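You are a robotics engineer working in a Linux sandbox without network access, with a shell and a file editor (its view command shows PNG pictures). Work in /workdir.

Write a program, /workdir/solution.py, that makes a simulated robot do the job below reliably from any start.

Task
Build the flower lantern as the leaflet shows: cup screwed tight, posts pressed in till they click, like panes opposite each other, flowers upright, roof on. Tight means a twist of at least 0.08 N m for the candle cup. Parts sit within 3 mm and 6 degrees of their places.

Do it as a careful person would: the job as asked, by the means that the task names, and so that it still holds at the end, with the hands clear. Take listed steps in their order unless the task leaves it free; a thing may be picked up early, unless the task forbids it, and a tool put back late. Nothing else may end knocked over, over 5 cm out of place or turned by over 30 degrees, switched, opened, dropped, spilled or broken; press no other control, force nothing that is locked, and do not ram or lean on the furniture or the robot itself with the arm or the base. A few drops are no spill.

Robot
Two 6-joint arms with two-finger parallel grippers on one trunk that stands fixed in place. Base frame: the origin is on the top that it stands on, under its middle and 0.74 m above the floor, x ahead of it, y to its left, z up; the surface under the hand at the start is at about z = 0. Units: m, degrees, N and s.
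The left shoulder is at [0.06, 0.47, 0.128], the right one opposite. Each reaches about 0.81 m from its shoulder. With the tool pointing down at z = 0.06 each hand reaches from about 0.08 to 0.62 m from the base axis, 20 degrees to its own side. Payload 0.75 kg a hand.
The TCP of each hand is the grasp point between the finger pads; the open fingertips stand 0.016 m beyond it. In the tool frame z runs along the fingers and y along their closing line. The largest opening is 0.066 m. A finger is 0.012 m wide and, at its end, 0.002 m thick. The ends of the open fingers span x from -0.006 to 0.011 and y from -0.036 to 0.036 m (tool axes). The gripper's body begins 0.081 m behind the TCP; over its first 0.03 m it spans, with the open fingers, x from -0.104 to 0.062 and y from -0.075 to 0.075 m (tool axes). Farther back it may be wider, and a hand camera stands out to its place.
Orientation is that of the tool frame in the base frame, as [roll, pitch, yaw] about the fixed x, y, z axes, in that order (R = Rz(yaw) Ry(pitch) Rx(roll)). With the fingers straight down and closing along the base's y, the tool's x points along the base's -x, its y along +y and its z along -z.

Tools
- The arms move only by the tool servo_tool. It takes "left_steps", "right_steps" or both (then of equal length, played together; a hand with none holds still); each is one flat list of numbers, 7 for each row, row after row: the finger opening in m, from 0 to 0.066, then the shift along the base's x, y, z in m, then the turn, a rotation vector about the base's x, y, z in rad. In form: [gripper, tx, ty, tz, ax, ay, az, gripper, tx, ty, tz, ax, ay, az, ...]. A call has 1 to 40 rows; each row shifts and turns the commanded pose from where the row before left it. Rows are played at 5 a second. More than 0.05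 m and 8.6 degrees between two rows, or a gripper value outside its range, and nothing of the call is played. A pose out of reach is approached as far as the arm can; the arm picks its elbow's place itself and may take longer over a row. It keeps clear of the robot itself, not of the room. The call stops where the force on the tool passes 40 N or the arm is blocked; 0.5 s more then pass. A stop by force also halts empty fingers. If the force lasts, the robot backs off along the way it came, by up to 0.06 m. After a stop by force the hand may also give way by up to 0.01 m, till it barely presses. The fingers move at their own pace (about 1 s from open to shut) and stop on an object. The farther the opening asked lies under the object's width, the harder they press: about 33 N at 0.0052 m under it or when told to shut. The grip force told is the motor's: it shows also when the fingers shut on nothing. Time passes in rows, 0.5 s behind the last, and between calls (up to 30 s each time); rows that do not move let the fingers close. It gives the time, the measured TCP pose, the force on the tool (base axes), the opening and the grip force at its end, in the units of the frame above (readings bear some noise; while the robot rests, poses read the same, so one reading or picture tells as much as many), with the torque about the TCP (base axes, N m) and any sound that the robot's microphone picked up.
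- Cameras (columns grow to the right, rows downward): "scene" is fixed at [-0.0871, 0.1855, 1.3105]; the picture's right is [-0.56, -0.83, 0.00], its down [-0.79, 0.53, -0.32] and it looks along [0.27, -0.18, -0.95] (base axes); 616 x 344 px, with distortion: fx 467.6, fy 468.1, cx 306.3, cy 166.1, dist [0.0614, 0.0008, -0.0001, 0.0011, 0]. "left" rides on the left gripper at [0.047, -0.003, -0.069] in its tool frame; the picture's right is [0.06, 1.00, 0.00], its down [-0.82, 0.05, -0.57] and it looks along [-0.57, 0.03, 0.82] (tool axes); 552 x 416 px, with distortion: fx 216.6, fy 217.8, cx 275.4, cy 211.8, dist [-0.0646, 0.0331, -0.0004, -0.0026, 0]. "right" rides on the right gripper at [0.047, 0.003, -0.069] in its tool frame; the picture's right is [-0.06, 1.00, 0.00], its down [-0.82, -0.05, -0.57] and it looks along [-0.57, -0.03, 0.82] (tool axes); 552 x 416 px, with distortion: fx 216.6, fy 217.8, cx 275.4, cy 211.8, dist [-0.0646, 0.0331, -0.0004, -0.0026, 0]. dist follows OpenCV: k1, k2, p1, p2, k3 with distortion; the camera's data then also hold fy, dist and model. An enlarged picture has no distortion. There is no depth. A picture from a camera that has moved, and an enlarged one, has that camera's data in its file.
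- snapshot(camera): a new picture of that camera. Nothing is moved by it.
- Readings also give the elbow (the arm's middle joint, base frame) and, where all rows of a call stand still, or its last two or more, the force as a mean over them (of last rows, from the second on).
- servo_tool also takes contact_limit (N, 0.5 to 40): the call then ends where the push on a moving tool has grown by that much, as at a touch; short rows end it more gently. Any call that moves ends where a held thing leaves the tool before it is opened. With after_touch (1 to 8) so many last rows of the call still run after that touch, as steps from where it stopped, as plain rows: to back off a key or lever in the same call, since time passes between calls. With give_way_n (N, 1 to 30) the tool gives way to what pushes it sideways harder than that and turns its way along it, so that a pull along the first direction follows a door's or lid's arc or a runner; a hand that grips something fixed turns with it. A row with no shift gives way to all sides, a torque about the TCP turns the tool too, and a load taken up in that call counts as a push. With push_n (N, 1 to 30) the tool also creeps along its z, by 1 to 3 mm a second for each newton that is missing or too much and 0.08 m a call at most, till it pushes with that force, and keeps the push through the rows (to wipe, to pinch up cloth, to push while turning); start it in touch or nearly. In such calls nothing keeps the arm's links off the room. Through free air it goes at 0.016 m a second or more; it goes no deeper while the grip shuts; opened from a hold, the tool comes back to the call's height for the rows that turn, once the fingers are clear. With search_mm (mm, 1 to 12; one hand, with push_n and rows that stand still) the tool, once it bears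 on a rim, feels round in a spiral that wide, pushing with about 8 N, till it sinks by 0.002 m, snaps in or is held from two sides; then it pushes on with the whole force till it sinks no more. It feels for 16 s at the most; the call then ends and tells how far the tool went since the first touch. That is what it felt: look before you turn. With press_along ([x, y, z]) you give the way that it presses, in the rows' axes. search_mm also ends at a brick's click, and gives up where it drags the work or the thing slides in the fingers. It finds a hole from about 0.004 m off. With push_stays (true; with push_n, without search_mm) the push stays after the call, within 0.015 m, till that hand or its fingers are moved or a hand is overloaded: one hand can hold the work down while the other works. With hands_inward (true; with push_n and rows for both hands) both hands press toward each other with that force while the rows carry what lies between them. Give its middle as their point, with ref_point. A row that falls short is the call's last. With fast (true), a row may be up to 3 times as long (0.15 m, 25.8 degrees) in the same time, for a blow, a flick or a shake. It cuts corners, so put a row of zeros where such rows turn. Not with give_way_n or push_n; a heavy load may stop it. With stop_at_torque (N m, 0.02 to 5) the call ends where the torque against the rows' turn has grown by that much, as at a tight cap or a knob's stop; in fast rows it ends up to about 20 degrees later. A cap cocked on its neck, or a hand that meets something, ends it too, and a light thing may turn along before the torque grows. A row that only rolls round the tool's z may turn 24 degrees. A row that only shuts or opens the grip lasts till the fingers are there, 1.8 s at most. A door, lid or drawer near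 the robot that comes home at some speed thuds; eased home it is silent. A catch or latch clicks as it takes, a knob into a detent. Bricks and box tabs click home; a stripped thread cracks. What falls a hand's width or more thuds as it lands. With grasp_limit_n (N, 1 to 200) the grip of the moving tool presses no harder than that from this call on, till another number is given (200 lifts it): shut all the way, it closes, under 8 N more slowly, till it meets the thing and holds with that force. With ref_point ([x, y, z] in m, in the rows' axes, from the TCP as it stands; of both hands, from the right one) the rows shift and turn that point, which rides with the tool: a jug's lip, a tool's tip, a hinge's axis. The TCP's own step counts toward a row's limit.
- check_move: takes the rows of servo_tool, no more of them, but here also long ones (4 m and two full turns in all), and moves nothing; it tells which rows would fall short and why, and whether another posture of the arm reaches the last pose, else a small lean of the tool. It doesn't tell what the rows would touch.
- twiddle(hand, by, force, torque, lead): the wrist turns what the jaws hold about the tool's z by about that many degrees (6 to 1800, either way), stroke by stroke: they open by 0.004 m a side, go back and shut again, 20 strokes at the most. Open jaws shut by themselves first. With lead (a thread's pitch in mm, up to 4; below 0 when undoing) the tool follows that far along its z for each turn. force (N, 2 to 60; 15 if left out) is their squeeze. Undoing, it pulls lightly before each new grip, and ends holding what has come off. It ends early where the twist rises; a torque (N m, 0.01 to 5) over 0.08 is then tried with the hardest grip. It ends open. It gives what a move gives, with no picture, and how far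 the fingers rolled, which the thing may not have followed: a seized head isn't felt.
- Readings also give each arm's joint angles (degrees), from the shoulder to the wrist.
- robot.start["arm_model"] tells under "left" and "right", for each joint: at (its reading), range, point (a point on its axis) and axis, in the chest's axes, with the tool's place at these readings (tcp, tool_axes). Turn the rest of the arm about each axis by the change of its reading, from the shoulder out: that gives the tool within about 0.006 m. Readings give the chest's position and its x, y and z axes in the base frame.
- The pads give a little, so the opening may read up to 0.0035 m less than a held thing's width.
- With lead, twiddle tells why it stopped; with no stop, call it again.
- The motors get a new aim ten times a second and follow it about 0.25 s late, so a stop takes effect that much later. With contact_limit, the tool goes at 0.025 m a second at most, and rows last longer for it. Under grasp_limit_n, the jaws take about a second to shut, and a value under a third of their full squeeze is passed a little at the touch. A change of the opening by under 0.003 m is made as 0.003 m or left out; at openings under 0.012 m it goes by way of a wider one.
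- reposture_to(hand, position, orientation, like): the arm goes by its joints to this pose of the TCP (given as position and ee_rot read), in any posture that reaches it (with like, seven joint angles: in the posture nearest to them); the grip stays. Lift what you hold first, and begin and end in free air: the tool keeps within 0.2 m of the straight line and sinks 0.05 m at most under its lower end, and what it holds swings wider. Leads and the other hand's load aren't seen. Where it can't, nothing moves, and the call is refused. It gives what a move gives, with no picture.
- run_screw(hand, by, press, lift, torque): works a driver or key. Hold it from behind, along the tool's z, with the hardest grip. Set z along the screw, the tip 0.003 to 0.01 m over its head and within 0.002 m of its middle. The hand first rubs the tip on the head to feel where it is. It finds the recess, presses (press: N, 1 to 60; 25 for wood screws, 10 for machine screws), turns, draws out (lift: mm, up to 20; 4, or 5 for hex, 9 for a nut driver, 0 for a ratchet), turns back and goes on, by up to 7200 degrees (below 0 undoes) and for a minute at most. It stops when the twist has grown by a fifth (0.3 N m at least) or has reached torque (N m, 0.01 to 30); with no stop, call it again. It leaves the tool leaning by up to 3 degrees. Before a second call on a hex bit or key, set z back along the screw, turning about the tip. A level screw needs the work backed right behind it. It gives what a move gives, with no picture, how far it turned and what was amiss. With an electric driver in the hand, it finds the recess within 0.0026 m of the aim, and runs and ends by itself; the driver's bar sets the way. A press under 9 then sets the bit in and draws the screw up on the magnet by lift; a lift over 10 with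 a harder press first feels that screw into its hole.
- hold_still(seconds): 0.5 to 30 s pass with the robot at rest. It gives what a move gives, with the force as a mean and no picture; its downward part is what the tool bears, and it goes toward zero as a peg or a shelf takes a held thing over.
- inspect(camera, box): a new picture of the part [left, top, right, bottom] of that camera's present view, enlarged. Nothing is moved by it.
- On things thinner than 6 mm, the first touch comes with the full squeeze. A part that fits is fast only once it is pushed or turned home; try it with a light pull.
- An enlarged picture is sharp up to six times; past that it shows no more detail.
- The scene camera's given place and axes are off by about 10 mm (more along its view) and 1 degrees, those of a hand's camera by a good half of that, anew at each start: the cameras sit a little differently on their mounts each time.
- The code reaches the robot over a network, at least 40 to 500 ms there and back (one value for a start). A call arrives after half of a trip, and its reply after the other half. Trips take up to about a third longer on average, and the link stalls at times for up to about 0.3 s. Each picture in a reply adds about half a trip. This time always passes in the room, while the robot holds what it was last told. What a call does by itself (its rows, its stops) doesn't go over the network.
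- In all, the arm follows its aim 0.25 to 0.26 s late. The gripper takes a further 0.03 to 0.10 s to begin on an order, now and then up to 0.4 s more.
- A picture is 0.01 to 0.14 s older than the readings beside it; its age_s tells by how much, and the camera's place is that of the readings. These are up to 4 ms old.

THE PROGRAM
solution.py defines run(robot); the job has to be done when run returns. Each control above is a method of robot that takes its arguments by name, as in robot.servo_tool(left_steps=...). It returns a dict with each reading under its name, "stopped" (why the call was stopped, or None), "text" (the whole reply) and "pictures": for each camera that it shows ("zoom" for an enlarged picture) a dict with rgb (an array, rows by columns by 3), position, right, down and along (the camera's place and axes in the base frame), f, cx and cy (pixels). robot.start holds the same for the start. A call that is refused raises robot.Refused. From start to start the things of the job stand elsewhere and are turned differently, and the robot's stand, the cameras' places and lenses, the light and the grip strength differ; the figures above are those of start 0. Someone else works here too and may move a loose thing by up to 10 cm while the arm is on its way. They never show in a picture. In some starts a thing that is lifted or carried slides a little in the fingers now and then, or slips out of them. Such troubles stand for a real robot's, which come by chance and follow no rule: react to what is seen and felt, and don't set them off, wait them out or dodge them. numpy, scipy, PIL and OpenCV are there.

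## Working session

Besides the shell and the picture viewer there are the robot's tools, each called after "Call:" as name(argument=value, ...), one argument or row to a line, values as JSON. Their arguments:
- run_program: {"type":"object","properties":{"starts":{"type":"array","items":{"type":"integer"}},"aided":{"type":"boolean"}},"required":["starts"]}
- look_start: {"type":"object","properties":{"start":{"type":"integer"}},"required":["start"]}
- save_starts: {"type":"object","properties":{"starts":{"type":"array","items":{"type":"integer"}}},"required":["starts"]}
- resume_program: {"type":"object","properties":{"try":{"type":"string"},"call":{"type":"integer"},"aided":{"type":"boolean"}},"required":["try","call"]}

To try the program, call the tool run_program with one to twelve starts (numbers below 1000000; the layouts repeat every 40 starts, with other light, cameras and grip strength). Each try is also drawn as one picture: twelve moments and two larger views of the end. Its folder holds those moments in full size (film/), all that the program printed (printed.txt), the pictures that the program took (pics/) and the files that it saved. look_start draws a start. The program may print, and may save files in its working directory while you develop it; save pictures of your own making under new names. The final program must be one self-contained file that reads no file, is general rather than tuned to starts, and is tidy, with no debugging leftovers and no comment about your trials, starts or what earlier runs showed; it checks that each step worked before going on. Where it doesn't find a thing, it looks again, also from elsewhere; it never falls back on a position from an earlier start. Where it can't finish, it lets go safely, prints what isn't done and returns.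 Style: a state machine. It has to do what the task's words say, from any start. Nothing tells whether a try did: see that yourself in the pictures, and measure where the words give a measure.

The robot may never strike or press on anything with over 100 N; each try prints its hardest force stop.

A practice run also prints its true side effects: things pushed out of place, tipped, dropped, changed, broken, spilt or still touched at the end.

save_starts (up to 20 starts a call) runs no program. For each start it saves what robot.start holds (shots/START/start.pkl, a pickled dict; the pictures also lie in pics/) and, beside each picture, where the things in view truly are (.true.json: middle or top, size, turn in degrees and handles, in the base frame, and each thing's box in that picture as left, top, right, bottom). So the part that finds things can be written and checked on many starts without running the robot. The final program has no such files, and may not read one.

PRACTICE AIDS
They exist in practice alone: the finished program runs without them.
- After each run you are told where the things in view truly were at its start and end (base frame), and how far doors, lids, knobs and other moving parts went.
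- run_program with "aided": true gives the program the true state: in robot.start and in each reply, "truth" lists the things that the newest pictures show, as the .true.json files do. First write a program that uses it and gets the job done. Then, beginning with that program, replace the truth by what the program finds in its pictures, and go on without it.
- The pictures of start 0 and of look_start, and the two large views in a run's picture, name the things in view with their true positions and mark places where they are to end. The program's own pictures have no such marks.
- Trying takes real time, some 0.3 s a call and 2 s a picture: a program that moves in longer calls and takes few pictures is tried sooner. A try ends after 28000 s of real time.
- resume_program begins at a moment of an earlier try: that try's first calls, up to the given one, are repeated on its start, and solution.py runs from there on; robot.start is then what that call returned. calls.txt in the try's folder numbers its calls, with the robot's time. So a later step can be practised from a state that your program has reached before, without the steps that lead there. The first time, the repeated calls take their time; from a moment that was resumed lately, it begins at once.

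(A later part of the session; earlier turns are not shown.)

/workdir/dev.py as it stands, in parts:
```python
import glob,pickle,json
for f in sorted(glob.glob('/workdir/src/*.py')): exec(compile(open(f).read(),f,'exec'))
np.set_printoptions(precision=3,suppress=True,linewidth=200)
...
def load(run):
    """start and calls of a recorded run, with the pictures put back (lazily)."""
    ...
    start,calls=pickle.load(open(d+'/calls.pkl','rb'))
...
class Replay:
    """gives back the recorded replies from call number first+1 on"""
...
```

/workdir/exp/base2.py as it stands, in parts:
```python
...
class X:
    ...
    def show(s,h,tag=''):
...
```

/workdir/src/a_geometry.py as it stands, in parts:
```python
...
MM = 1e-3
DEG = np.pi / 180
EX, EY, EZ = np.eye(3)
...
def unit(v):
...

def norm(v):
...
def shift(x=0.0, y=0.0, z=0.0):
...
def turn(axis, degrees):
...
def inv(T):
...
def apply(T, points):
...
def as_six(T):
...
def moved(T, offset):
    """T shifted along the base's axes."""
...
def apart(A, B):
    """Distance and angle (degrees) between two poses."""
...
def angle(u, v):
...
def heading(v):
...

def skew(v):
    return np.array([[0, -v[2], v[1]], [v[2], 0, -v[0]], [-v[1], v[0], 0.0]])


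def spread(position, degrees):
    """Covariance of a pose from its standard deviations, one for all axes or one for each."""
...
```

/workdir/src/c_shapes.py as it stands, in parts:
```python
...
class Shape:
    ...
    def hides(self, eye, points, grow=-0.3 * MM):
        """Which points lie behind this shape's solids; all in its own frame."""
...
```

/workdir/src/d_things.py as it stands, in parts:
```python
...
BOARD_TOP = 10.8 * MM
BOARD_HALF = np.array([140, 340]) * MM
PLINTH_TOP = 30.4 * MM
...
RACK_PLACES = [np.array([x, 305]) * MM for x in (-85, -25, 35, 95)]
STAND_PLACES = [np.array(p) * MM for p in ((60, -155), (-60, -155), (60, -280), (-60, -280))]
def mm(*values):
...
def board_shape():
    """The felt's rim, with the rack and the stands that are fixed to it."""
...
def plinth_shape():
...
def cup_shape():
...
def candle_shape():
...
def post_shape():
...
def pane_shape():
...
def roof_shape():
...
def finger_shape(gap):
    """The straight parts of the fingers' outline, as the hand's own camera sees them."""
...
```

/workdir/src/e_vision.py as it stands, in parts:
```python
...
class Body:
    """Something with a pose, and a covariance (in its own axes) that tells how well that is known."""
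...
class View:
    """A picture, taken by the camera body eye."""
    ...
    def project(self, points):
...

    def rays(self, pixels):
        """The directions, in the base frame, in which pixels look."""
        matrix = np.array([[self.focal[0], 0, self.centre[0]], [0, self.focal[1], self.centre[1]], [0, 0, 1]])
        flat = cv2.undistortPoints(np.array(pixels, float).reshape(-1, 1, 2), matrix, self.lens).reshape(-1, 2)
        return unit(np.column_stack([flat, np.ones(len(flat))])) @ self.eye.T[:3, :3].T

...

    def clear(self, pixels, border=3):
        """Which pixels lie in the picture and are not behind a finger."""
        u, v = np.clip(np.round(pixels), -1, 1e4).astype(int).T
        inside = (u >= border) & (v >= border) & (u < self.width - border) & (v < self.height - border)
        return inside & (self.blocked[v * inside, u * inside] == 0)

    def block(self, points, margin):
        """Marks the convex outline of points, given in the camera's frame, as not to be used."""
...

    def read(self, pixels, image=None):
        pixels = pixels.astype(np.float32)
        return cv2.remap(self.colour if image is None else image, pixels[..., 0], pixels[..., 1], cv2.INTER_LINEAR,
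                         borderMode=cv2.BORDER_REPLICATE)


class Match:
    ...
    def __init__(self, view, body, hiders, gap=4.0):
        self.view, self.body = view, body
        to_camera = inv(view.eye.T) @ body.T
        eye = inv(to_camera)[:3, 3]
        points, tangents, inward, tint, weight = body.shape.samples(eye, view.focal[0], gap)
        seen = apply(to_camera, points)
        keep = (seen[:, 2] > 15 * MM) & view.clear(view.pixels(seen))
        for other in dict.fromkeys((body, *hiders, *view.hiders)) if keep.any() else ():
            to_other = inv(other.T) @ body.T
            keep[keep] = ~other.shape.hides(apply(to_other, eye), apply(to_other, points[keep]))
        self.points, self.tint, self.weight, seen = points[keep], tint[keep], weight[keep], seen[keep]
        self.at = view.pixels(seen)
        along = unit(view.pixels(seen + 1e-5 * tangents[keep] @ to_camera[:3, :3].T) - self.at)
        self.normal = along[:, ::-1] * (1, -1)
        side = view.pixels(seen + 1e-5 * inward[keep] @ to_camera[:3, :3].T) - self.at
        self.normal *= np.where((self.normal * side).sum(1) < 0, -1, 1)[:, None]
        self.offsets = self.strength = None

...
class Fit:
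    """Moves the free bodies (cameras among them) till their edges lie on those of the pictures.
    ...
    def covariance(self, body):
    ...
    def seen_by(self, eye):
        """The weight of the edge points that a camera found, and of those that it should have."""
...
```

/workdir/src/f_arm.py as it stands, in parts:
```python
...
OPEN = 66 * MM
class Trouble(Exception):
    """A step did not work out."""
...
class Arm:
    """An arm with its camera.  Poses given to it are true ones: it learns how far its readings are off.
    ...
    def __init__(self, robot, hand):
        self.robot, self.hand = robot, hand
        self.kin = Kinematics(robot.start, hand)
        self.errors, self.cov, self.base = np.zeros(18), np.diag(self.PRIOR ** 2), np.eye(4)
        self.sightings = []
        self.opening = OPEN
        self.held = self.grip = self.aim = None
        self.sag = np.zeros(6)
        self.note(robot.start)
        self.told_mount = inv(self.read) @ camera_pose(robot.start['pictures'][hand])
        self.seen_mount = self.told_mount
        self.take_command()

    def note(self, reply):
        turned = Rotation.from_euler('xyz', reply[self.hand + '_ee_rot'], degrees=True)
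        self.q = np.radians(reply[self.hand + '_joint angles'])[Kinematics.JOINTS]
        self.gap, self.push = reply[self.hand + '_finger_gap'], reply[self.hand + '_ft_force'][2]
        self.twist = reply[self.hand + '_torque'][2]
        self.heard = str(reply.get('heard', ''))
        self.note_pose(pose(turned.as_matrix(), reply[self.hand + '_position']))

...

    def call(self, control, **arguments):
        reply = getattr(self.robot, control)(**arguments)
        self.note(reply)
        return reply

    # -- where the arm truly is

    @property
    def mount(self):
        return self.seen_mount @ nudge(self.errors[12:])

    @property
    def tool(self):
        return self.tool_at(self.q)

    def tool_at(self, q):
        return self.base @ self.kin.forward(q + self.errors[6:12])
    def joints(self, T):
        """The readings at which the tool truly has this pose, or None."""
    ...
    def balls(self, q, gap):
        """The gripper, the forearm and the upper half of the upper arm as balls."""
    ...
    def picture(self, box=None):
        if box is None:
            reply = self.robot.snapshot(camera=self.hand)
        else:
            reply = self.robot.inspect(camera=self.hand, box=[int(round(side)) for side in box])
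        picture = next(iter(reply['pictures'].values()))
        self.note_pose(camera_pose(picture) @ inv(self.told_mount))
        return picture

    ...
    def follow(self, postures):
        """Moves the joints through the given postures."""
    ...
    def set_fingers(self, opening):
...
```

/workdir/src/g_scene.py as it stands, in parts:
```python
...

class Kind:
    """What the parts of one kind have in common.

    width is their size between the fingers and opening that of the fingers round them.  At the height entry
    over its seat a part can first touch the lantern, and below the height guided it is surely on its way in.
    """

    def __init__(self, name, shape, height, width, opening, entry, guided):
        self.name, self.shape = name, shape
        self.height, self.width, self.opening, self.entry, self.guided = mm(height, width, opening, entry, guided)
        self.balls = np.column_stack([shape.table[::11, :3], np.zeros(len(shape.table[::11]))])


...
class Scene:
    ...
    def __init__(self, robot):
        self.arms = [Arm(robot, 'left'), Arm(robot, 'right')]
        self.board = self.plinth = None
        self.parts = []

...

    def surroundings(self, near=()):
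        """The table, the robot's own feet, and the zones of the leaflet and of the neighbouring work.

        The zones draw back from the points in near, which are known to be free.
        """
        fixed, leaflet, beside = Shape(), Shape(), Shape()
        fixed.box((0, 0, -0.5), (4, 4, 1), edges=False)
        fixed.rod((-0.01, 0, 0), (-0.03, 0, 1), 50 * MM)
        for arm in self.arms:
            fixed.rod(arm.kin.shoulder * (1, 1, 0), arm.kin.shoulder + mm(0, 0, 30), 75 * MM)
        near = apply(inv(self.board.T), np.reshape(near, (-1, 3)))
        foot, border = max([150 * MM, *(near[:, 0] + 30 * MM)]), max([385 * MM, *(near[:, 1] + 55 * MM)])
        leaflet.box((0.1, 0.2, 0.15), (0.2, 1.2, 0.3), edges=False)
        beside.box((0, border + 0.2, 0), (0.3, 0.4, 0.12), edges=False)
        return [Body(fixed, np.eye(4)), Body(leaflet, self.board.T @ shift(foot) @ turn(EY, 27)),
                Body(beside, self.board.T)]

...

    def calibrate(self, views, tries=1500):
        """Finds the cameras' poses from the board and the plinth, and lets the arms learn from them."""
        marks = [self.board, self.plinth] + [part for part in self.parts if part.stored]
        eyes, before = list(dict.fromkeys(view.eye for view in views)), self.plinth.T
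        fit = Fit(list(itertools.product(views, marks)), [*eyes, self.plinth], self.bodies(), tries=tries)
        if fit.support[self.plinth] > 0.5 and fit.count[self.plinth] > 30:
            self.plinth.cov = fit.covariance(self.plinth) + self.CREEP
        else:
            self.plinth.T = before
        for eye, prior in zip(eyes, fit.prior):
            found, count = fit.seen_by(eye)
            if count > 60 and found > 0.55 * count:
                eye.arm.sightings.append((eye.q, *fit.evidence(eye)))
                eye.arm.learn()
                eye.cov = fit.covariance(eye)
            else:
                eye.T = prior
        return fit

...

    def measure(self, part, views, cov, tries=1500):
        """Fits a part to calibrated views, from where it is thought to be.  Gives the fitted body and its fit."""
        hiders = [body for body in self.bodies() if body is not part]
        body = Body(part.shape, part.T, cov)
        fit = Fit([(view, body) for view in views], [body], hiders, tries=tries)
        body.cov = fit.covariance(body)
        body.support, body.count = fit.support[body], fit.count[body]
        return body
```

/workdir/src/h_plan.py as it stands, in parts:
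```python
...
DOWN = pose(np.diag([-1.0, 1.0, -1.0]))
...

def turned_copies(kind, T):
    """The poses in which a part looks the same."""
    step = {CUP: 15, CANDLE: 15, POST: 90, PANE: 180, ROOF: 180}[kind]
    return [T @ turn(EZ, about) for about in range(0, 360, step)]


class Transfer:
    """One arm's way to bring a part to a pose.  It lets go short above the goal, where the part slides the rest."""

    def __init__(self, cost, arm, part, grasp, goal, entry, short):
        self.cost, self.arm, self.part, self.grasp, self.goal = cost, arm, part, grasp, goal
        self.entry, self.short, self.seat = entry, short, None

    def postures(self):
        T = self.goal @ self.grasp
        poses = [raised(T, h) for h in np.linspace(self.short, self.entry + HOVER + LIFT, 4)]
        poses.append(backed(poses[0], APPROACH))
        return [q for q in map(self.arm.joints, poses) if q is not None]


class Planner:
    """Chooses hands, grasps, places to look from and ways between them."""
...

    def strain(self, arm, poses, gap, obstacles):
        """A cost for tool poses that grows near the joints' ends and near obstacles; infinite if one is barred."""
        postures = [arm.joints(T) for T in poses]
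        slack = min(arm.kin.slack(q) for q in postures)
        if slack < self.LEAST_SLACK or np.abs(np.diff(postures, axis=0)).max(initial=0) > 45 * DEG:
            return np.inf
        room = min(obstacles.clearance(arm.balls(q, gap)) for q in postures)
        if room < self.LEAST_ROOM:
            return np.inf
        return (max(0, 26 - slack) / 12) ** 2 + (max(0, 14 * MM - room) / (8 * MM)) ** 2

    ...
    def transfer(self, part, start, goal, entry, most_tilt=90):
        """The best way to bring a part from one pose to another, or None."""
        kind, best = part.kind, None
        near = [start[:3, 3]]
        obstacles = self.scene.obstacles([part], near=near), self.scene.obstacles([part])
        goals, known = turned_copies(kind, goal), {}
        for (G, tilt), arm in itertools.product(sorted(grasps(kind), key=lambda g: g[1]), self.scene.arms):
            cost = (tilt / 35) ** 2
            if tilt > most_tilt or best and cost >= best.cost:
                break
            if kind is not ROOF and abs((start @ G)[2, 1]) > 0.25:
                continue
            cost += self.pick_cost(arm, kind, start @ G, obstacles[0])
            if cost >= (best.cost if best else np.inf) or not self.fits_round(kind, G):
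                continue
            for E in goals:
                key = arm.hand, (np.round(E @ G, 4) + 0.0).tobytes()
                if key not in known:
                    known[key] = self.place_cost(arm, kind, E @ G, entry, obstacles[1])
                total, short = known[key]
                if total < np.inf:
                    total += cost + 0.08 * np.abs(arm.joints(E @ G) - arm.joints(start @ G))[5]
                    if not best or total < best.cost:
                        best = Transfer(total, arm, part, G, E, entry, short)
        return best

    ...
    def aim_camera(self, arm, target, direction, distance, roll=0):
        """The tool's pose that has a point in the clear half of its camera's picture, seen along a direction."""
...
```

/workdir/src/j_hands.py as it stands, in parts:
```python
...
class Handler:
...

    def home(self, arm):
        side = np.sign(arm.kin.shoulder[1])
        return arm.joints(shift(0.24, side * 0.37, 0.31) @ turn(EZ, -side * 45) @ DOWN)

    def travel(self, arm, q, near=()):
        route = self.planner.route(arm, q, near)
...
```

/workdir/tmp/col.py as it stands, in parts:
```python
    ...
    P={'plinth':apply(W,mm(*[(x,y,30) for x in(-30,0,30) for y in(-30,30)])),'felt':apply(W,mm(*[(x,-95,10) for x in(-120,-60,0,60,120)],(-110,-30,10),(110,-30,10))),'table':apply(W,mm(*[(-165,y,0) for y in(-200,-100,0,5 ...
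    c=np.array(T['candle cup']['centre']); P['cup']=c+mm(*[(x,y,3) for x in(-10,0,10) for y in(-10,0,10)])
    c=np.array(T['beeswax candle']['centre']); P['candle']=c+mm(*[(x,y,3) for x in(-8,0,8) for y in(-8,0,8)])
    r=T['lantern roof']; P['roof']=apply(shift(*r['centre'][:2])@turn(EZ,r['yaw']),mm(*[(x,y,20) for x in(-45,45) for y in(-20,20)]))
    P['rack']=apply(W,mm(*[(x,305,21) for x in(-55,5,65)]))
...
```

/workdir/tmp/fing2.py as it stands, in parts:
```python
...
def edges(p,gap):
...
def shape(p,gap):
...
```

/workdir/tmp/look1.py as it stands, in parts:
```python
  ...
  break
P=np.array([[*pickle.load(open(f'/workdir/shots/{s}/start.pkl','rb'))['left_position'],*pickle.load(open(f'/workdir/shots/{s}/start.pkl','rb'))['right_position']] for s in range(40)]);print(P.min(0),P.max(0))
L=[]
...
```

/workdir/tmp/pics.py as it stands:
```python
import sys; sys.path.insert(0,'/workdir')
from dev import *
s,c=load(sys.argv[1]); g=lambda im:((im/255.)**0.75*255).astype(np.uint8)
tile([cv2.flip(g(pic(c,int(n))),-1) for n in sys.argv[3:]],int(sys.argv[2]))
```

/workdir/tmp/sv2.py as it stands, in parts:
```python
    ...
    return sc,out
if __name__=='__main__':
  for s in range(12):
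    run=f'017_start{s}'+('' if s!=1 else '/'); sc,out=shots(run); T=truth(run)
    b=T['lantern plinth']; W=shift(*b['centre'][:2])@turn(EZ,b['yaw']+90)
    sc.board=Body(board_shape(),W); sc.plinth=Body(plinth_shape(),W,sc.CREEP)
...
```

```bash
cd /workdir && python - <<'E'
import re
def sub(f,a,b,n=1):
    s=open(f).read(); assert a in s,(f,a); open(f,'w').write(s.replace(a,b,n))
sub('src/a_geometry.py','''def skew(v):''','''def nearest(poses, T):
    return min(poses, key=lambda other: apart(other, T)[1])


def skew(v):''')
open('src/a_geometry.py','a').write('''

def spread_about(T, cov):
    """A body's covariance in its own axes, from one that is given at the pose T in those axes."""
    R = T[:3, :3]
    change = np.block([[R, skew(T[:3, 3]) @ R], [np.zeros((3, 3)), R]])
    return change @ cov @ change.T
''')
sub('src/c_shapes.py','''    @property
    def table(self):''','''    def attach(self, other, T, edges):
        """Adds another shape's solids, and its edges if wanted, at a pose that is square to this one."""
        R = T[:3, :3]
        self.boxes += [(apply(T, centre), np.abs(R @ half)) for centre, half in other.boxes]
        self.rods += [(apply(T, a), apply(T, b), radius) for a, b, radius in other.rods]
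        if edges:
            self.outlines += [(apply(T, a), apply(T, b), *rest) for a, b, *rest in other.outlines]
            turned = (other.table[:, 3:12].reshape(-1, 3) @ R.T).reshape(-1, 9)
            self.parts.append(np.column_stack([apply(T, other.table[:, :3]), turned, other.table[:, 12:]]))

    @property
    def table(self):''')
sub('src/e_vision.py','''    def read(self, pixels, image=None):
        pixels = pixels.astype(np.float32)
        return cv2.remap(self.colour if image is None else image, pixels[..., 0], pixels[..., 1], cv2.INTER_LINEAR,
                         borderMode=cv2.BORDER_REPLICATE)
''','''    def shows(self, points, hiders=()):
        """Which points are in the picture, with nothing in front of them."""
        seen = apply(inv(self.eye.T), points)
        keep = (seen[:, 2] > 15 * MM) & self.clear(self.pixels(seen))
        for body in dict.fromkeys((*hiders, *self.hiders)) if keep.any() else ():
            keep[keep] = ~body.shape.hides(apply(inv(body.T), self.eye.T[:3, 3]), apply(inv(body.T), points[keep]))
        return keep

    def read(self, pixels):
        pixels = pixels.astype(np.float32)
        return cv2.remap(self.colour, pixels[..., 0], pixels[..., 1], cv2.INTER_LINEAR, borderMode=cv2.BORDER_REPLICATE)

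    def colours(self, points):
        """The lightness at some points, and the redness and yellowness there as shares of it."""
        u, v = np.clip(np.round(self.project(points)), 0, (self.width - 1, self.height - 1)).astype(int).T
        colour = self.colour[v, u]
        return np.column_stack([colour[:, 0], colour[:, 1:] / (colour[:, :1] + 10)])
''')
sub('src/e_vision.py','''        seen = apply(to_camera, points)
        keep = (seen[:, 2] > 15 * MM) & view.clear(view.pixels(seen))
        for other in dict.fromkeys((body, *hiders, *view.hiders)) if keep.any() else ():
            to_other = inv(other.T) @ body.T
            keep[keep] = ~other.shape.hides(apply(to_other, eye), apply(to_other, points[keep]))
        self.points, self.tint, self.weight, seen = points[keep], tint[keep], weight[keep], seen[keep]
''','''        keep = view.shows(apply(body.T, points), (body, *hiders))
        self.points, self.tint, self.weight = points[keep], tint[keep], weight[keep]
        seen = apply(to_camera, self.points)
''')
s=open('src/e_vision.py').read()
a=s.index('    def rays(self'); b=s.index('    def clear(self')
open('src/e_vision.py','w').write(s[:a]+s[b:])

s=open('src/g_scene.py').read()
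a=s.index('class Kind:'); b=s.index('    def surroundings(')
s=s[:a]+'''class Colour:
    """A material's look: its redness and yellowness, how widely they vary, and its range of lightness."""

    def __init__(self, hue, width, lightness=(15, 256)):
        self.hue, self.width, self.lightness = np.array(hue), np.array(width), lightness

    def likeness(self, colours):
        lit = (colours[:, 0] > self.lightness[0]) & (colours[:, 0] < self.lightness[1])
        return lit * np.exp(-0.5 * (((colours[:, 1:] - self.hue) / self.width) ** 2).sum(1))


GREY = Colour((0.03, 0.02), (0.08, 0.06), (40, 160))
GREEN = Colour((0.0, 0.14), (0.05, 0.08))
BROWN = Colour((0.53, 0.39), (0.14, 0.11), (15, 125))
GOLD = Colour((0.46, 0.72), (0.2, 0.13))
YELLOW = Colour((0.16, 0.56), (0.17, 0.14), (100, 256))
PALE = Colour((0.12, 0.01), (0.15, 0.07), (150, 256))


class Kind:
    """What the parts of one kind have in common.

    width is their size between the fingers and opening that of the fingers round them.  At the height entry
    over its seat a part can first touch the lantern, and below the height guided it is surely on its way in.
    It looks the same when turned about its z by the angle symmetry.
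    """

    def __init__(self, shape, colour, symmetry, height, width, opening, entry, guided):
        self.shape, self.colour, self.symmetry = shape, colour, symmetry
        self.height, self.width, self.opening, self.entry, self.guided = mm(height, width, opening, entry, guided)
        self.balls = np.column_stack([shape.table[::11, :3], np.zeros(len(shape.table[::11]))])

    def outline(self, T):
        return apply(T, self.balls[::3, :3])

    def copies(self, T):
        return [T @ turn(EZ, about) for about in range(0, 360, self.symmetry)]


CUP = Kind(cup_shape(), GOLD, 15, height=26, width=45.5, opening=66, entry=8.2, guided=5.5)
CANDLE = Kind(candle_shape(), YELLOW, 15, height=56, width=38, opening=62, entry=13.5, guided=8)
POST = Kind(post_shape(), BROWN, 90, height=139, width=16, opening=38, entry=11.5, guided=8)
PANE = Kind(pane_shape(), PALE, 180, height=112, width=3, opening=22, entry=128, guided=108)
ROOF = Kind(roof_shape(), BROWN, 180, height=58, width=16, opening=42, entry=12.2, guided=7)


class Part(Body):
    """A part of the lantern: lost (without a pose), stored in the rack or a stand, loose, or fitted at its seat."""

    def __init__(self, kind, name, T=None):
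        super().__init__(kind.shape, T, spread(mm(1, 1, 0.3), np.array([1, 1, 1.5])))
        self.kind, self.name, self.seat, self.stored = kind, name, None, T is not None


class Scene:
    """All that is known of the things on the table, kept up to date from the hand cameras.

    The body lantern is the plinth with all that has been fitted to it.
    """

    CREEP = spread(mm(0.2, 0.2, 0.02), np.array([0.01, 0.01, 0.15]))

    def __init__(self, robot):
        self.arms = [Arm(robot, 'left'), Arm(robot, 'right')]
        self.board = self.lantern = None
        self.parts = []

    def jolt(self):
        """Notes that the lantern, which stands loose, may have been pushed."""
        self.lantern.cov = spread(mm(2, 2, 0.02), np.array([0.01, 0.01, 2.5]))

    def other(self, arm):
        return self.arms[arm is self.arms[0]]

    def set_seat(self, part, seat):
        """Makes a part one with the lantern, or takes it out again if seat is None."""
        if seat is None:
            part.T = self.lantern.T @ part.seat
        part.seat, self.lantern.shape = seat, plinth_shape()
        for fitted in self.parts:
            if fitted.seat is not None:
                self.lantern.shape.attach(fitted.shape, fitted.seat, edges=fitted.kind is POST)

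    def bodies(self):
        for arm in self.arms:
            if arm.held:
                arm.held.T = arm.tool @ arm.grip
        return [body for body in (self.board, self.lantern, *(part for part in self.parts if part.seat is None))
                if body and body.T is not None]

'''+s[b:]
s=s.replace('self.plinth','self.lantern').replace('from the board and the plinth','from the board and the lantern')
a=s.index('    def measure(')
s=s[:a]+'''    def measure(self, part, views, cov, T=None, tries=1500):
        """Fits a part to calibrated views, from where it is thought to be.  Gives the fitted body."""
        hiders = [body for body in self.bodies() if body is not part]
        body = Body(part.shape, part.T if T is None else T, cov)
        fit = Fit([(view, body) for view in views], [body], hiders, tries=tries)
        body.cov = fit.covariance(body)
        body.support, body.count = fit.support[body], fit.count[body]
        return body
'''
open('src/g_scene.py','w').write(s)
s=open('src/h_plan.py').read()
a=s.index('def turned_copies'); b=s.index('class Transfer')
s=(s[:a]+s[b:]).replace('turned_copies(kind, goal)','kind.copies(goal)')
open('src/h_plan.py','w').write(s)
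E
cat > src/i_finder.py <<'E'


# ---------------------------------------------------------------- finding things

class Finder:
    """Finds the board and the parts: by their colour first, and then exactly by their edges."""

    # For the left arm, and mirrored for the right one: the point looked at, the camera's place and its roll.
    LOOKOUTS = [(mm(120, 220, 0), mm(200, 320, 370), 30), (mm(150, 120, 0), mm(300, 200, 350), 0),
                (mm(300, 0, 0), mm(360, 220, 340), -30), (mm(300, 0, 0), mm(200, 200, 360), 30),
                (mm(300, 200, 0), mm(150, 240, 330), 0), (mm(460, 250, 0), mm(360, 280, 380), 0),
                (mm(320, 250, 0), mm(240, 300, 380), 0)]
    FINGER_OPENINGS = {2: 45 * MM, 3: 25 * MM, 4: OPEN, 6: OPEN}    # lookouts with an enlarged picture of the fingers
    CELL = 5 * MM
    GRID = np.stack(np.meshgrid(np.arange(-0.06, 0.7, CELL), np.arange(-0.62, 0.62, CELL), indexing='ij'), -1)

    def __init__(self, scene, planner):
        self.scene, self.planner = scene, planner

    def lookouts(self, arm, attempt=0):
        """Postures high over the table from which all of an arm's side is seen; other ones for each attempt."""
        side = np.sign(arm.kin.shoulder[1])
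        aside = mm(-15, 25, -10) * (0, 1, -1)[attempt % 3]
        for target, place, roll in self.LOOKOUTS:
            target, sight = target * (1, side, 1), (target - place - aside) * (1, side, 1)
            yield target, arm.joints(self.planner.aim_camera(arm, target, sight, norm(sight), roll * side))

    def tour(self, arm, attempt):
        """Takes a picture at each lookout, and finds the camera's mount from the fingers that they show."""
        shots, fingers = [], []
        for k, (_, q) in enumerate(self.lookouts(arm, attempt)):
            arm.opening = OPEN
            arm.follow([q])
            shots.append((arm, arm.picture(), arm.q, arm.gap))
            fingers.append(shots[-1][1::2])
            if k in self.FINGER_OPENINGS:
                if self.FINGER_OPENINGS[k] != OPEN:
                    arm.set_fingers(self.FINGER_OPENINGS[k])
                height, width = shots[-1][1]['rgb'].shape[:2]
                fingers.append((arm.picture([width / 4, height * 0.36, width * 3 / 4, height * 0.86]), arm.gap))
        arm.follow([self.planner.home(arm)])
        eye = Body(None, arm.told_mount, spread(5 * MM, 0.6))
        Fit([(View(picture, eye), Body(finger_shape(gap), np.eye(4))) for picture, gap in fingers], [eye], tries=3000)
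        arm.seen_mount = eye.T
        return shots

    def colour_map(self, views, colour, height, without=None):
        """How well each cell of the grid has a colour, at a height over the table."""
        points = np.column_stack([self.GRID.reshape(-1, 2), np.full(self.GRID[..., 0].size, height)])
        hiders = [body for body in self.scene.bodies() if body is not without]
        total, count = np.zeros(len(points)), np.zeros(len(points))
        for view in views:
            shown = view.shows(points, hiders) & (unit(points - view.eye.T[:3, 3])[:, 2] < -0.5)
            total[shown] += colour.likeness(view.colours(points[shown]))
            count += shown
        return (total / (count + 0.3)).reshape(self.GRID.shape[:2])

    def spots(self, likeness, radius):
        """The middles of the three fullest patches of a colour map."""
        cells = radius / self.CELL
        fullness, found = cv2.GaussianBlur(likeness, (0, 0), 0.5 * cells), []
        while len(found) < 3 and fullness.max() > 0.05:
            middle = self.GRID[np.unravel_index(fullness.argmax(), fullness.shape)]
            for _ in range(5):
                near = np.linalg.norm(self.GRID - middle, axis=2) < 1.3 * radius
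                middle = np.average(self.GRID[near], axis=0, weights=likeness[near] ** 2 + 1e-9)
            fullness[near] = 0
            fullness[np.unravel_index(fullness.argmax(), fullness.shape)] = 0
            found.append(middle)
        return found

    def guess_board(self, views):
        """The plinth is the grey patch in front of the robot, and the felt lies round it."""
        in_front = (np.abs(self.GRID - (0.32, 0)) < (0.2, 0.3)).all(2)
        spots = self.spots(self.colour_map(views, GREY, PLINTH_TOP) * in_front, 65 * MM)
        if not spots:
            raise Trouble('the plinth is not seen')
        felt = self.colour_map(views, GREEN, BOARD_TOP)
        poses = [shift(*spots[0]) @ turn(EZ, about) for about in range(-30, 31)]
        return max(poses, key=lambda T: felt[(np.abs((self.GRID - T[:2, 3]) @ T[:2, :2]) < BOARD_HALF).all(2)].sum())

    def survey(self, attempt):
        """Finds the board with all that is stored on it and calibrates the arms.  Gives the views taken."""
        scene = self.scene
        scene.board, scene.lantern, scene.parts = None, None, []
        for arm in scene.arms:
            arm.forget()
            arm.follow([self.planner.home(arm)])
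        shots = [shot for arm in scene.arms for shot in self.tour(arm, attempt)]

        def views():
            return (arm.view(picture, arm.eye(q), gap) for arm, picture, q, gap in shots)

        T = self.guess_board(list(views()))
        scene.board, scene.lantern = Body(board_shape(), T), Body(plinth_shape(), T, scene.CREEP)
        scene.parts = [Part(POST, 'post', T @ shift(*place, BOARD_TOP)) for place in RACK_PLACES]
        scene.parts += [Part(PANE, 'pane', T @ shift(*place, BOARD_TOP)) for place in STAND_PLACES]
        scene.parts += [Part(ROOF, 'roof'), Part(CANDLE, 'candle'), Part(CUP, 'cup')]
        for arm in scene.arms:
            trials = [(scene.try_calibration(view), view) for view in views() if view.eye.arm is arm]
            scene.calibrate([max(trials, key=lambda trial: trial[0])[1]], tries=8000)
        for view in views():
            scene.calibrate([view], tries=4000)
        calibrated = list(views())
        for arm in scene.arms:
            arm.sightings = []
        for view in calibrated:
            scene.calibrate([view])
        if min(len(arm.sightings) for arm in scene.arms) < 5:
            raise Trouble('the board is not seen well enough')
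        self.name_panes(calibrated)
        return calibrated

    def name_panes(self, views):
        """The two bluer panes are the lavender ones."""
        def warmth(pane):
            points = apply(pane.T, mm(*itertools.product([0], range(-36, 37, 4), range(40, 105, 4))))
            hiders = [body for body in self.scene.bodies() if body is not pane]
            facing = [view for view in views if abs(unit(points.mean(0) - view.eye.T[:3, 3]) @ pane.T[:3, 0]) > 0.2]
            colours = np.vstack([np.zeros((0, 3))] + [view.colours(points)[view.shows(points, hiders)] for view in facing])
            if len(colours) < 100:
                raise Trouble('a pane is not seen')
            return colours[:, 1:].mean()

        for rank, pane in enumerate(sorted((part for part in self.scene.parts if part.kind is PANE), key=warmth)):
            pane.name = 'lavender pane' if rank < 2 else 'heather pane'

    def resting_poses(self, kind, spot):
        """The ways in which a part can lie with its middle over a spot."""
        on_board = (np.abs(apply(inv(self.scene.board.T), (*spot, 0))[:2]) < BOARD_HALF).all()
        tilts, step = {CUP: ((0, 35, 80), 45), CANDLE: ((0, 90), 30), POST: ((0, 90), 20), PANE: ((90,), 20),
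                       ROOF: ((0,), 15)}[kind]
        for tilt in tilts:
            for about in range(0, 360 if tilt else max(kind.symmetry, step), step):
                T = turn(EZ, about) @ turn(EY, tilt) @ shift(z=-kind.height / 2)
                yield moved(T, (*spot, on_board * BOARD_TOP - kind.outline(T)[:, 2].min()))

    def find(self, part, views):
        """Looks for a part anywhere in some calibrated views, and tells whether it is there."""
        kind, scene = part.kind, self.scene
        radius = np.linalg.norm(kind.balls[:, :3] - EZ * kind.height / 2, axis=1).max()
        likeness = self.colour_map(views, kind.colour, 28 * MM if kind in (CUP, CANDLE) else 18 * MM, part)
        doubt = spread_about(shift(z=kind.height / 2), spread(5 * MM, np.array([3, 3, 7]) if kind is ROOF else 10))
        found = []
        for spot in self.spots(likeness, 0.8 * radius):
            middle = np.array([[*spot, 40 * MM]])
            best = sorted((view for view in views if view.shows(middle)[0]),
                          key=lambda view: norm(view.eye.T[:3, 3] - middle) / view.focal[0])[:4]
            found += [scene.measure(part, best, doubt, T, tries=600) for T in self.resting_poses(kind, spot)]
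        found = sorted((seen for seen in found if seen.count > 20), key=lambda seen: -seen.support)
        self.found = found
        if not found or found[0].support < 0.6:
            return False
        part.T, part.cov, part.stored = found[0].T, spread(2.5 * MM, 4), False
        return True
E
python - <<'E'
def sub(f,a,b,n=1):
    s=open(f).read(); assert a in s,(f,a); open(f,'w').write(s.replace(a,b,n))
import os; os.chdir('/workdir')
sub('src/f_arm.py','''        self.errors, self.cov, self.base = np.zeros(18), np.diag(self.PRIOR ** 2), np.eye(4)
        self.sightings = []
''','''        self.forget()
''')
sub('src/f_arm.py','''    def note(self, reply):''','''    def forget(self):
        self.errors, self.cov, self.base = np.zeros(18), np.diag(self.PRIOR ** 2), np.eye(4)
        self.sightings = []

    def note(self, reply):''')
sub('src/h_plan.py','''    def strain(self''','''    def home(self, arm):
        side = np.sign(arm.kin.shoulder[1])
        return arm.joints(shift(0.24, side * 0.37, 0.31) @ turn(EZ, -side * 45) @ DOWN)

    def strain(self''')
sub('src/g_scene.py','''    def calibrate(self, views, tries=1500):
        """Finds the cameras' poses from the board and the lantern, and lets the arms learn from them."""
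        marks = [self.board, self.lantern] + [part for part in self.parts if part.stored]
''','''    def marks(self):
        return [self.board, self.lantern] + [part for part in self.parts if part.stored]

    def try_calibration(self, view):
        """Fits a view's camera alone, and tells how much of the board it then finds."""
        fit = Fit([(view, mark) for mark in self.marks()], [view.eye], self.bodies(), tries=8000)
        found, count = fit.seen_by(view.eye)
        return found / (count + 40)

    def calibrate(self, views, tries=1500):
        """Finds the cameras' poses from the board and the lantern, and lets the arms learn from them."""
        marks = self.marks()
''')
E
cat > tmp/sv3.py <<'E'
import sys,time; sys.path.insert(0,'/workdir')
from dev import *
def truth(run):
    s,c=load(run); T={}
    for r in [s]+[x[2] for x in c]:
        for t in r.get('truth') or []: T.setdefault(t['name'],t)
    return T
class Loose(Replay):
    """replays by pictures only"""
    def __getattr__(s,name):
        def f(**k):
            if name in('snapshot','inspect'):
                while s.rec[s.n][0]!=name: s.n+=1
                return Replay.__getattr__(s,name)(**k)
            m=s.n
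            while m<len(s.rec) and s.rec[m][0] not in('snapshot','inspect'): m+=1
            return s.rec[m-1][2] if 'left_position' in s.rec[m-1][2] else [r for n,k,r in s.rec[:m] if 'left_position' in r][-1]
        return f
if __name__=='__main__':
 for run in sys.argv[1:]:
    run+='/'; t0=time.time(); T=truth(run); sc=Scene(Loose(run)); fd=Finder(sc,Planner(sc))
    views=fd.survey(0); out=''
    if T:
        b=T['lantern plinth']; W=shift(*b['centre'][:2])@turn(EZ,b['yaw']+90); D=as_six(inv(W)@sc.board.T); out='board %.0f %.0f %.1f'%(D[0]*1e3,D[1]*1e3,D[5]/DEG)
    print(run,out,[len(a.sightings) for a in sc.arms],''.join(p.name[0] for p in sc.parts[4:8]),'%.0fs'%(time.time()-t0),end=' ')
    for p,n in zip(sc.parts[8:],('lantern roof','beeswax candle','candle cup')):
        ok=fd.find(p,views); f=fd.found
        if not f: print('|',p.name,'NONE',end=' '); continue
        c=apply(f[0].T,EZ*(0.032 if p.kind is CANDLE else p.kind.height/2)); far=[x for x in f if norm(apply(x.T,EZ*p.kind.height/2)-c)>0.025]
        print('|',p.name,'%.2f/%d'%(f[0].support,f[0].count),'other %.2f'%(far[0].support if far else 0),'tilt %.0f'%angle(f[0].T[:3,2],EZ),end=' ')
        if T: print('(%d)'%T[n]['tilt'],'err %.0f'%(norm(apply(W@inv(sc.board.T),c)-T[n]['centre'])*1e3),'yaw %.0f'%((heading((W@inv(sc.board.T)@f[0].T)[:3,0])-T[n]['yaw'])%180-90) if p.kind is ROOF else '',end=' ')
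    print('%.0fs'%(time.time()-t0),flush=True)
E
(OMP_NUM_THREADS=1 python tmp/sv3.py 017_start{0,1,2,3,4,5} > tmp/p1.txt 2>&1 &  OMP_NUM_THREADS=1 python tmp/sv3.py 017_start{6,7,8,9,10,11} > tmp/p2.txt 2>&1; wait); cat tmp/p1.txt tmp/p2.txt
```

```text
017_start0/ board -4 13 -2.0 [7, 7] lhhl 4s | roof 0.95/587 other 0.36 tilt 0 (0) err 2 yaw -0 | candle 0.93/135 other 0.00 tilt 90 (90) err 3  | cup 0.89/74 other 0.00 tilt 4 (3) err 4  9s
017_start1/ board 0 -6 3.0 [7, 7] lhhl 4s | roof 0.95/536 other 0.34 tilt 0 (0) err 0 yaw -1 | candle 0.93/121 other 0.57 tilt 2 (0) err 1  | cup 0.77/189 other 0.74 tilt 12 (0) err 5  9s
017_start2/ board 16 2 -1.0 [7, 7] lhhl 4s | roof 0.95/539 other 0.34 tilt 0 (0) err 2 yaw 1 | candle 0.96/83 other 0.45 tilt 94 (90) err 3  | cup 0.79/167 other 0.57 tilt 28 (4) err 6  9s
017_start3/ board -11 -16 2.0 [7, 7] lhhl 4s | roof 0.95/517 other 0.30 tilt 0 (0) err 0 yaw -0 | candle 0.81/110 other 0.53 tilt 1 (0) err 1  | cup 0.89/202 other 0.70 tilt 9 (0) err 3  10s
017_start4/ board -20 -3 0.0 [7, 7] lhhl 4s | roof 0.92/520 other 0.00 tilt 0 (0) err 1 yaw 0 | candle 0.99/97 other 0.00 tilt 89 (90) err 1  | cup 0.80/197 other 0.00 tilt 24 (0) err 3  9s
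017_start5/ board -10 -2 1.0 [7, 7] lhhl 4s | roof 0.95/521 other 0.34 tilt 0 (0) err 0 yaw 0 | candle 0.92/124 other 0.52 tilt 2 (0) err 1  | cup 0.78/164 other 0.67 tilt 11 (0) err 4  9s
017_start6/ board -2 -13 1.0 [7, 7] lhhl 3s | roof 0.92/499 other 0.34 tilt 0 (0) err 1 yaw -0 | candle 0.98/129 other 0.00 tilt 91 (90) err 1  | cup 0.95/125 other 0.73 tilt 5 (4) err 5  9s
017_start7/ board -2 6 -1.0 [7, 7] lhhl 4s | roof 0.96/533 other 0.47 tilt 0 (0) err 0 yaw 0 | candle 0.87/153 other 0.29 tilt 1 (0) err 1  | cup 0.89/175 other 0.00 tilt 6 (0) err 3  9s
017_start8/ board 3 -5 0.0 [7, 7] lhhl 4s | roof 0.96/513 other 0.30 tilt 0 (0) err 1 yaw -0 | candle 0.84/155 other 0.43 tilt 0 (0) err 1  | cup 0.89/163 other 0.52 tilt 50 (44) err 3  10s
017_start9/ board -6 4 -1.0 [7, 7] lhhl 4s | roof 0.90/497 other 0.44 tilt 0 (0) err 1 yaw 0 | candle 0.94/92 other 0.26 tilt 89 (90) err 1  | cup 0.71/165 other 0.64 tilt 13 (0) err 10  9s
017_start10/ board 17 -7 1.0 [7, 7] lhhl 4s | roof 0.93/614 other 0.38 tilt 0 (0) err 2 yaw 0 | candle 0.93/148 other 0.31 tilt 1 (0) err 2  | cup 0.83/181 other 0.60 tilt 25 (0) err 0  10s
017_start11/ board -4 20 -1.0 [7, 7] lhhl 4s | roof 0.92/607 other 0.44 tilt 0 (0) err 0 yaw -0 | candle 0.89/169 other 0.00 tilt 1 (0) err 1  | cup 0.78/189 other 0.69 tilt 12 (0) err 7  9s
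```

```bash
cd /workdir && grep -n "measure candle\|stroke\|twist\|cup z" runs/016_start3/log.txt | cut -c1-200; python - <<'E'
import sys; sys.path.insert(0,'/workdir')
from dev import *
s,c=load('016_start3')
print([i+1 for i,x in enumerate(c[:200]) if x[0]=='inspect'])
print([(i+1,x[2]['left_torque'][2]) for i,x in enumerate(c[:140]) if x[0]=='servo_tool' and ('stop_at_torque' in x[1] or 120<i<135)])
E
```

```text
33:stroke # 66 t 145.8 off  F [1.8, -2.2, -0.7] T [-0.27, 0.19, 0.04] gap 44.8 31.7
34:cup z [ 0.16 -0.03 33.93]
37:stroke # 86 t 202.5 off  F [-0.6, -2.4, 2.6] T [0.23, -0.29, 0.01] gap 44.8 31.4
38:cup z [ 0.11 -0.11 33.14]
41:stroke # 106 t 260.7 off  F [-1.5, 2.4, 0.0] T [-0.26, 0.13, 0.04] gap 44.5 31.0
42:cup z [ 0.21 -0.04 32.24]
46:stroke # 125 t 302.3 off  F [3.1, -5.9, 4.9] T [0.32, 0.06, 0.03] gap 44.6 31.6
47:cup z [ 0.12 -0.08 31.36]
48:twist 0.46
55:   measure candle # 140 [-0.2, -0.4, -0.3, 0.1, 0.3, -0.0] sup 0.78 n 380 sd 0.07
59:   measure candle # 153 [-0.3, -0.6, 0.2, -0.3, -0.3, -0.0] sup 0.75 n 596 sd 0.04
65:   measure candle # 179 [-0.4, -0.0, 1.7, -0.5, -0.4, -0.0] sup 0.69 n 580 sd 0.08
[5, 8, 13, 17, 20, 25, 30, 38, 40, 54, 56, 72, 74, 92, 94, 112, 114, 133, 135, 140, 151, 153, 177, 179, 184, 199]
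[(63, 0.05), (64, 0.04), (65, -0.02), (66, 0.04), (83, 0.02), (84, 0.02), (85, 0.04), (86, 0.01), (103, 0.06), (104, 0.01), (105, 0.03), (106, 0.04), (122, 0.01), (123, 0.0), (124, 0.0), (125, 0.03), (126, 0.14), (127, 0.3), (128, 0.46), (129, 0.09), (130, -0.02), (131, 0.02)]
```

```bash
cd /workdir && python tmp/pics.py 016_start3 3 140 153 179
```

```text
(no output)
```

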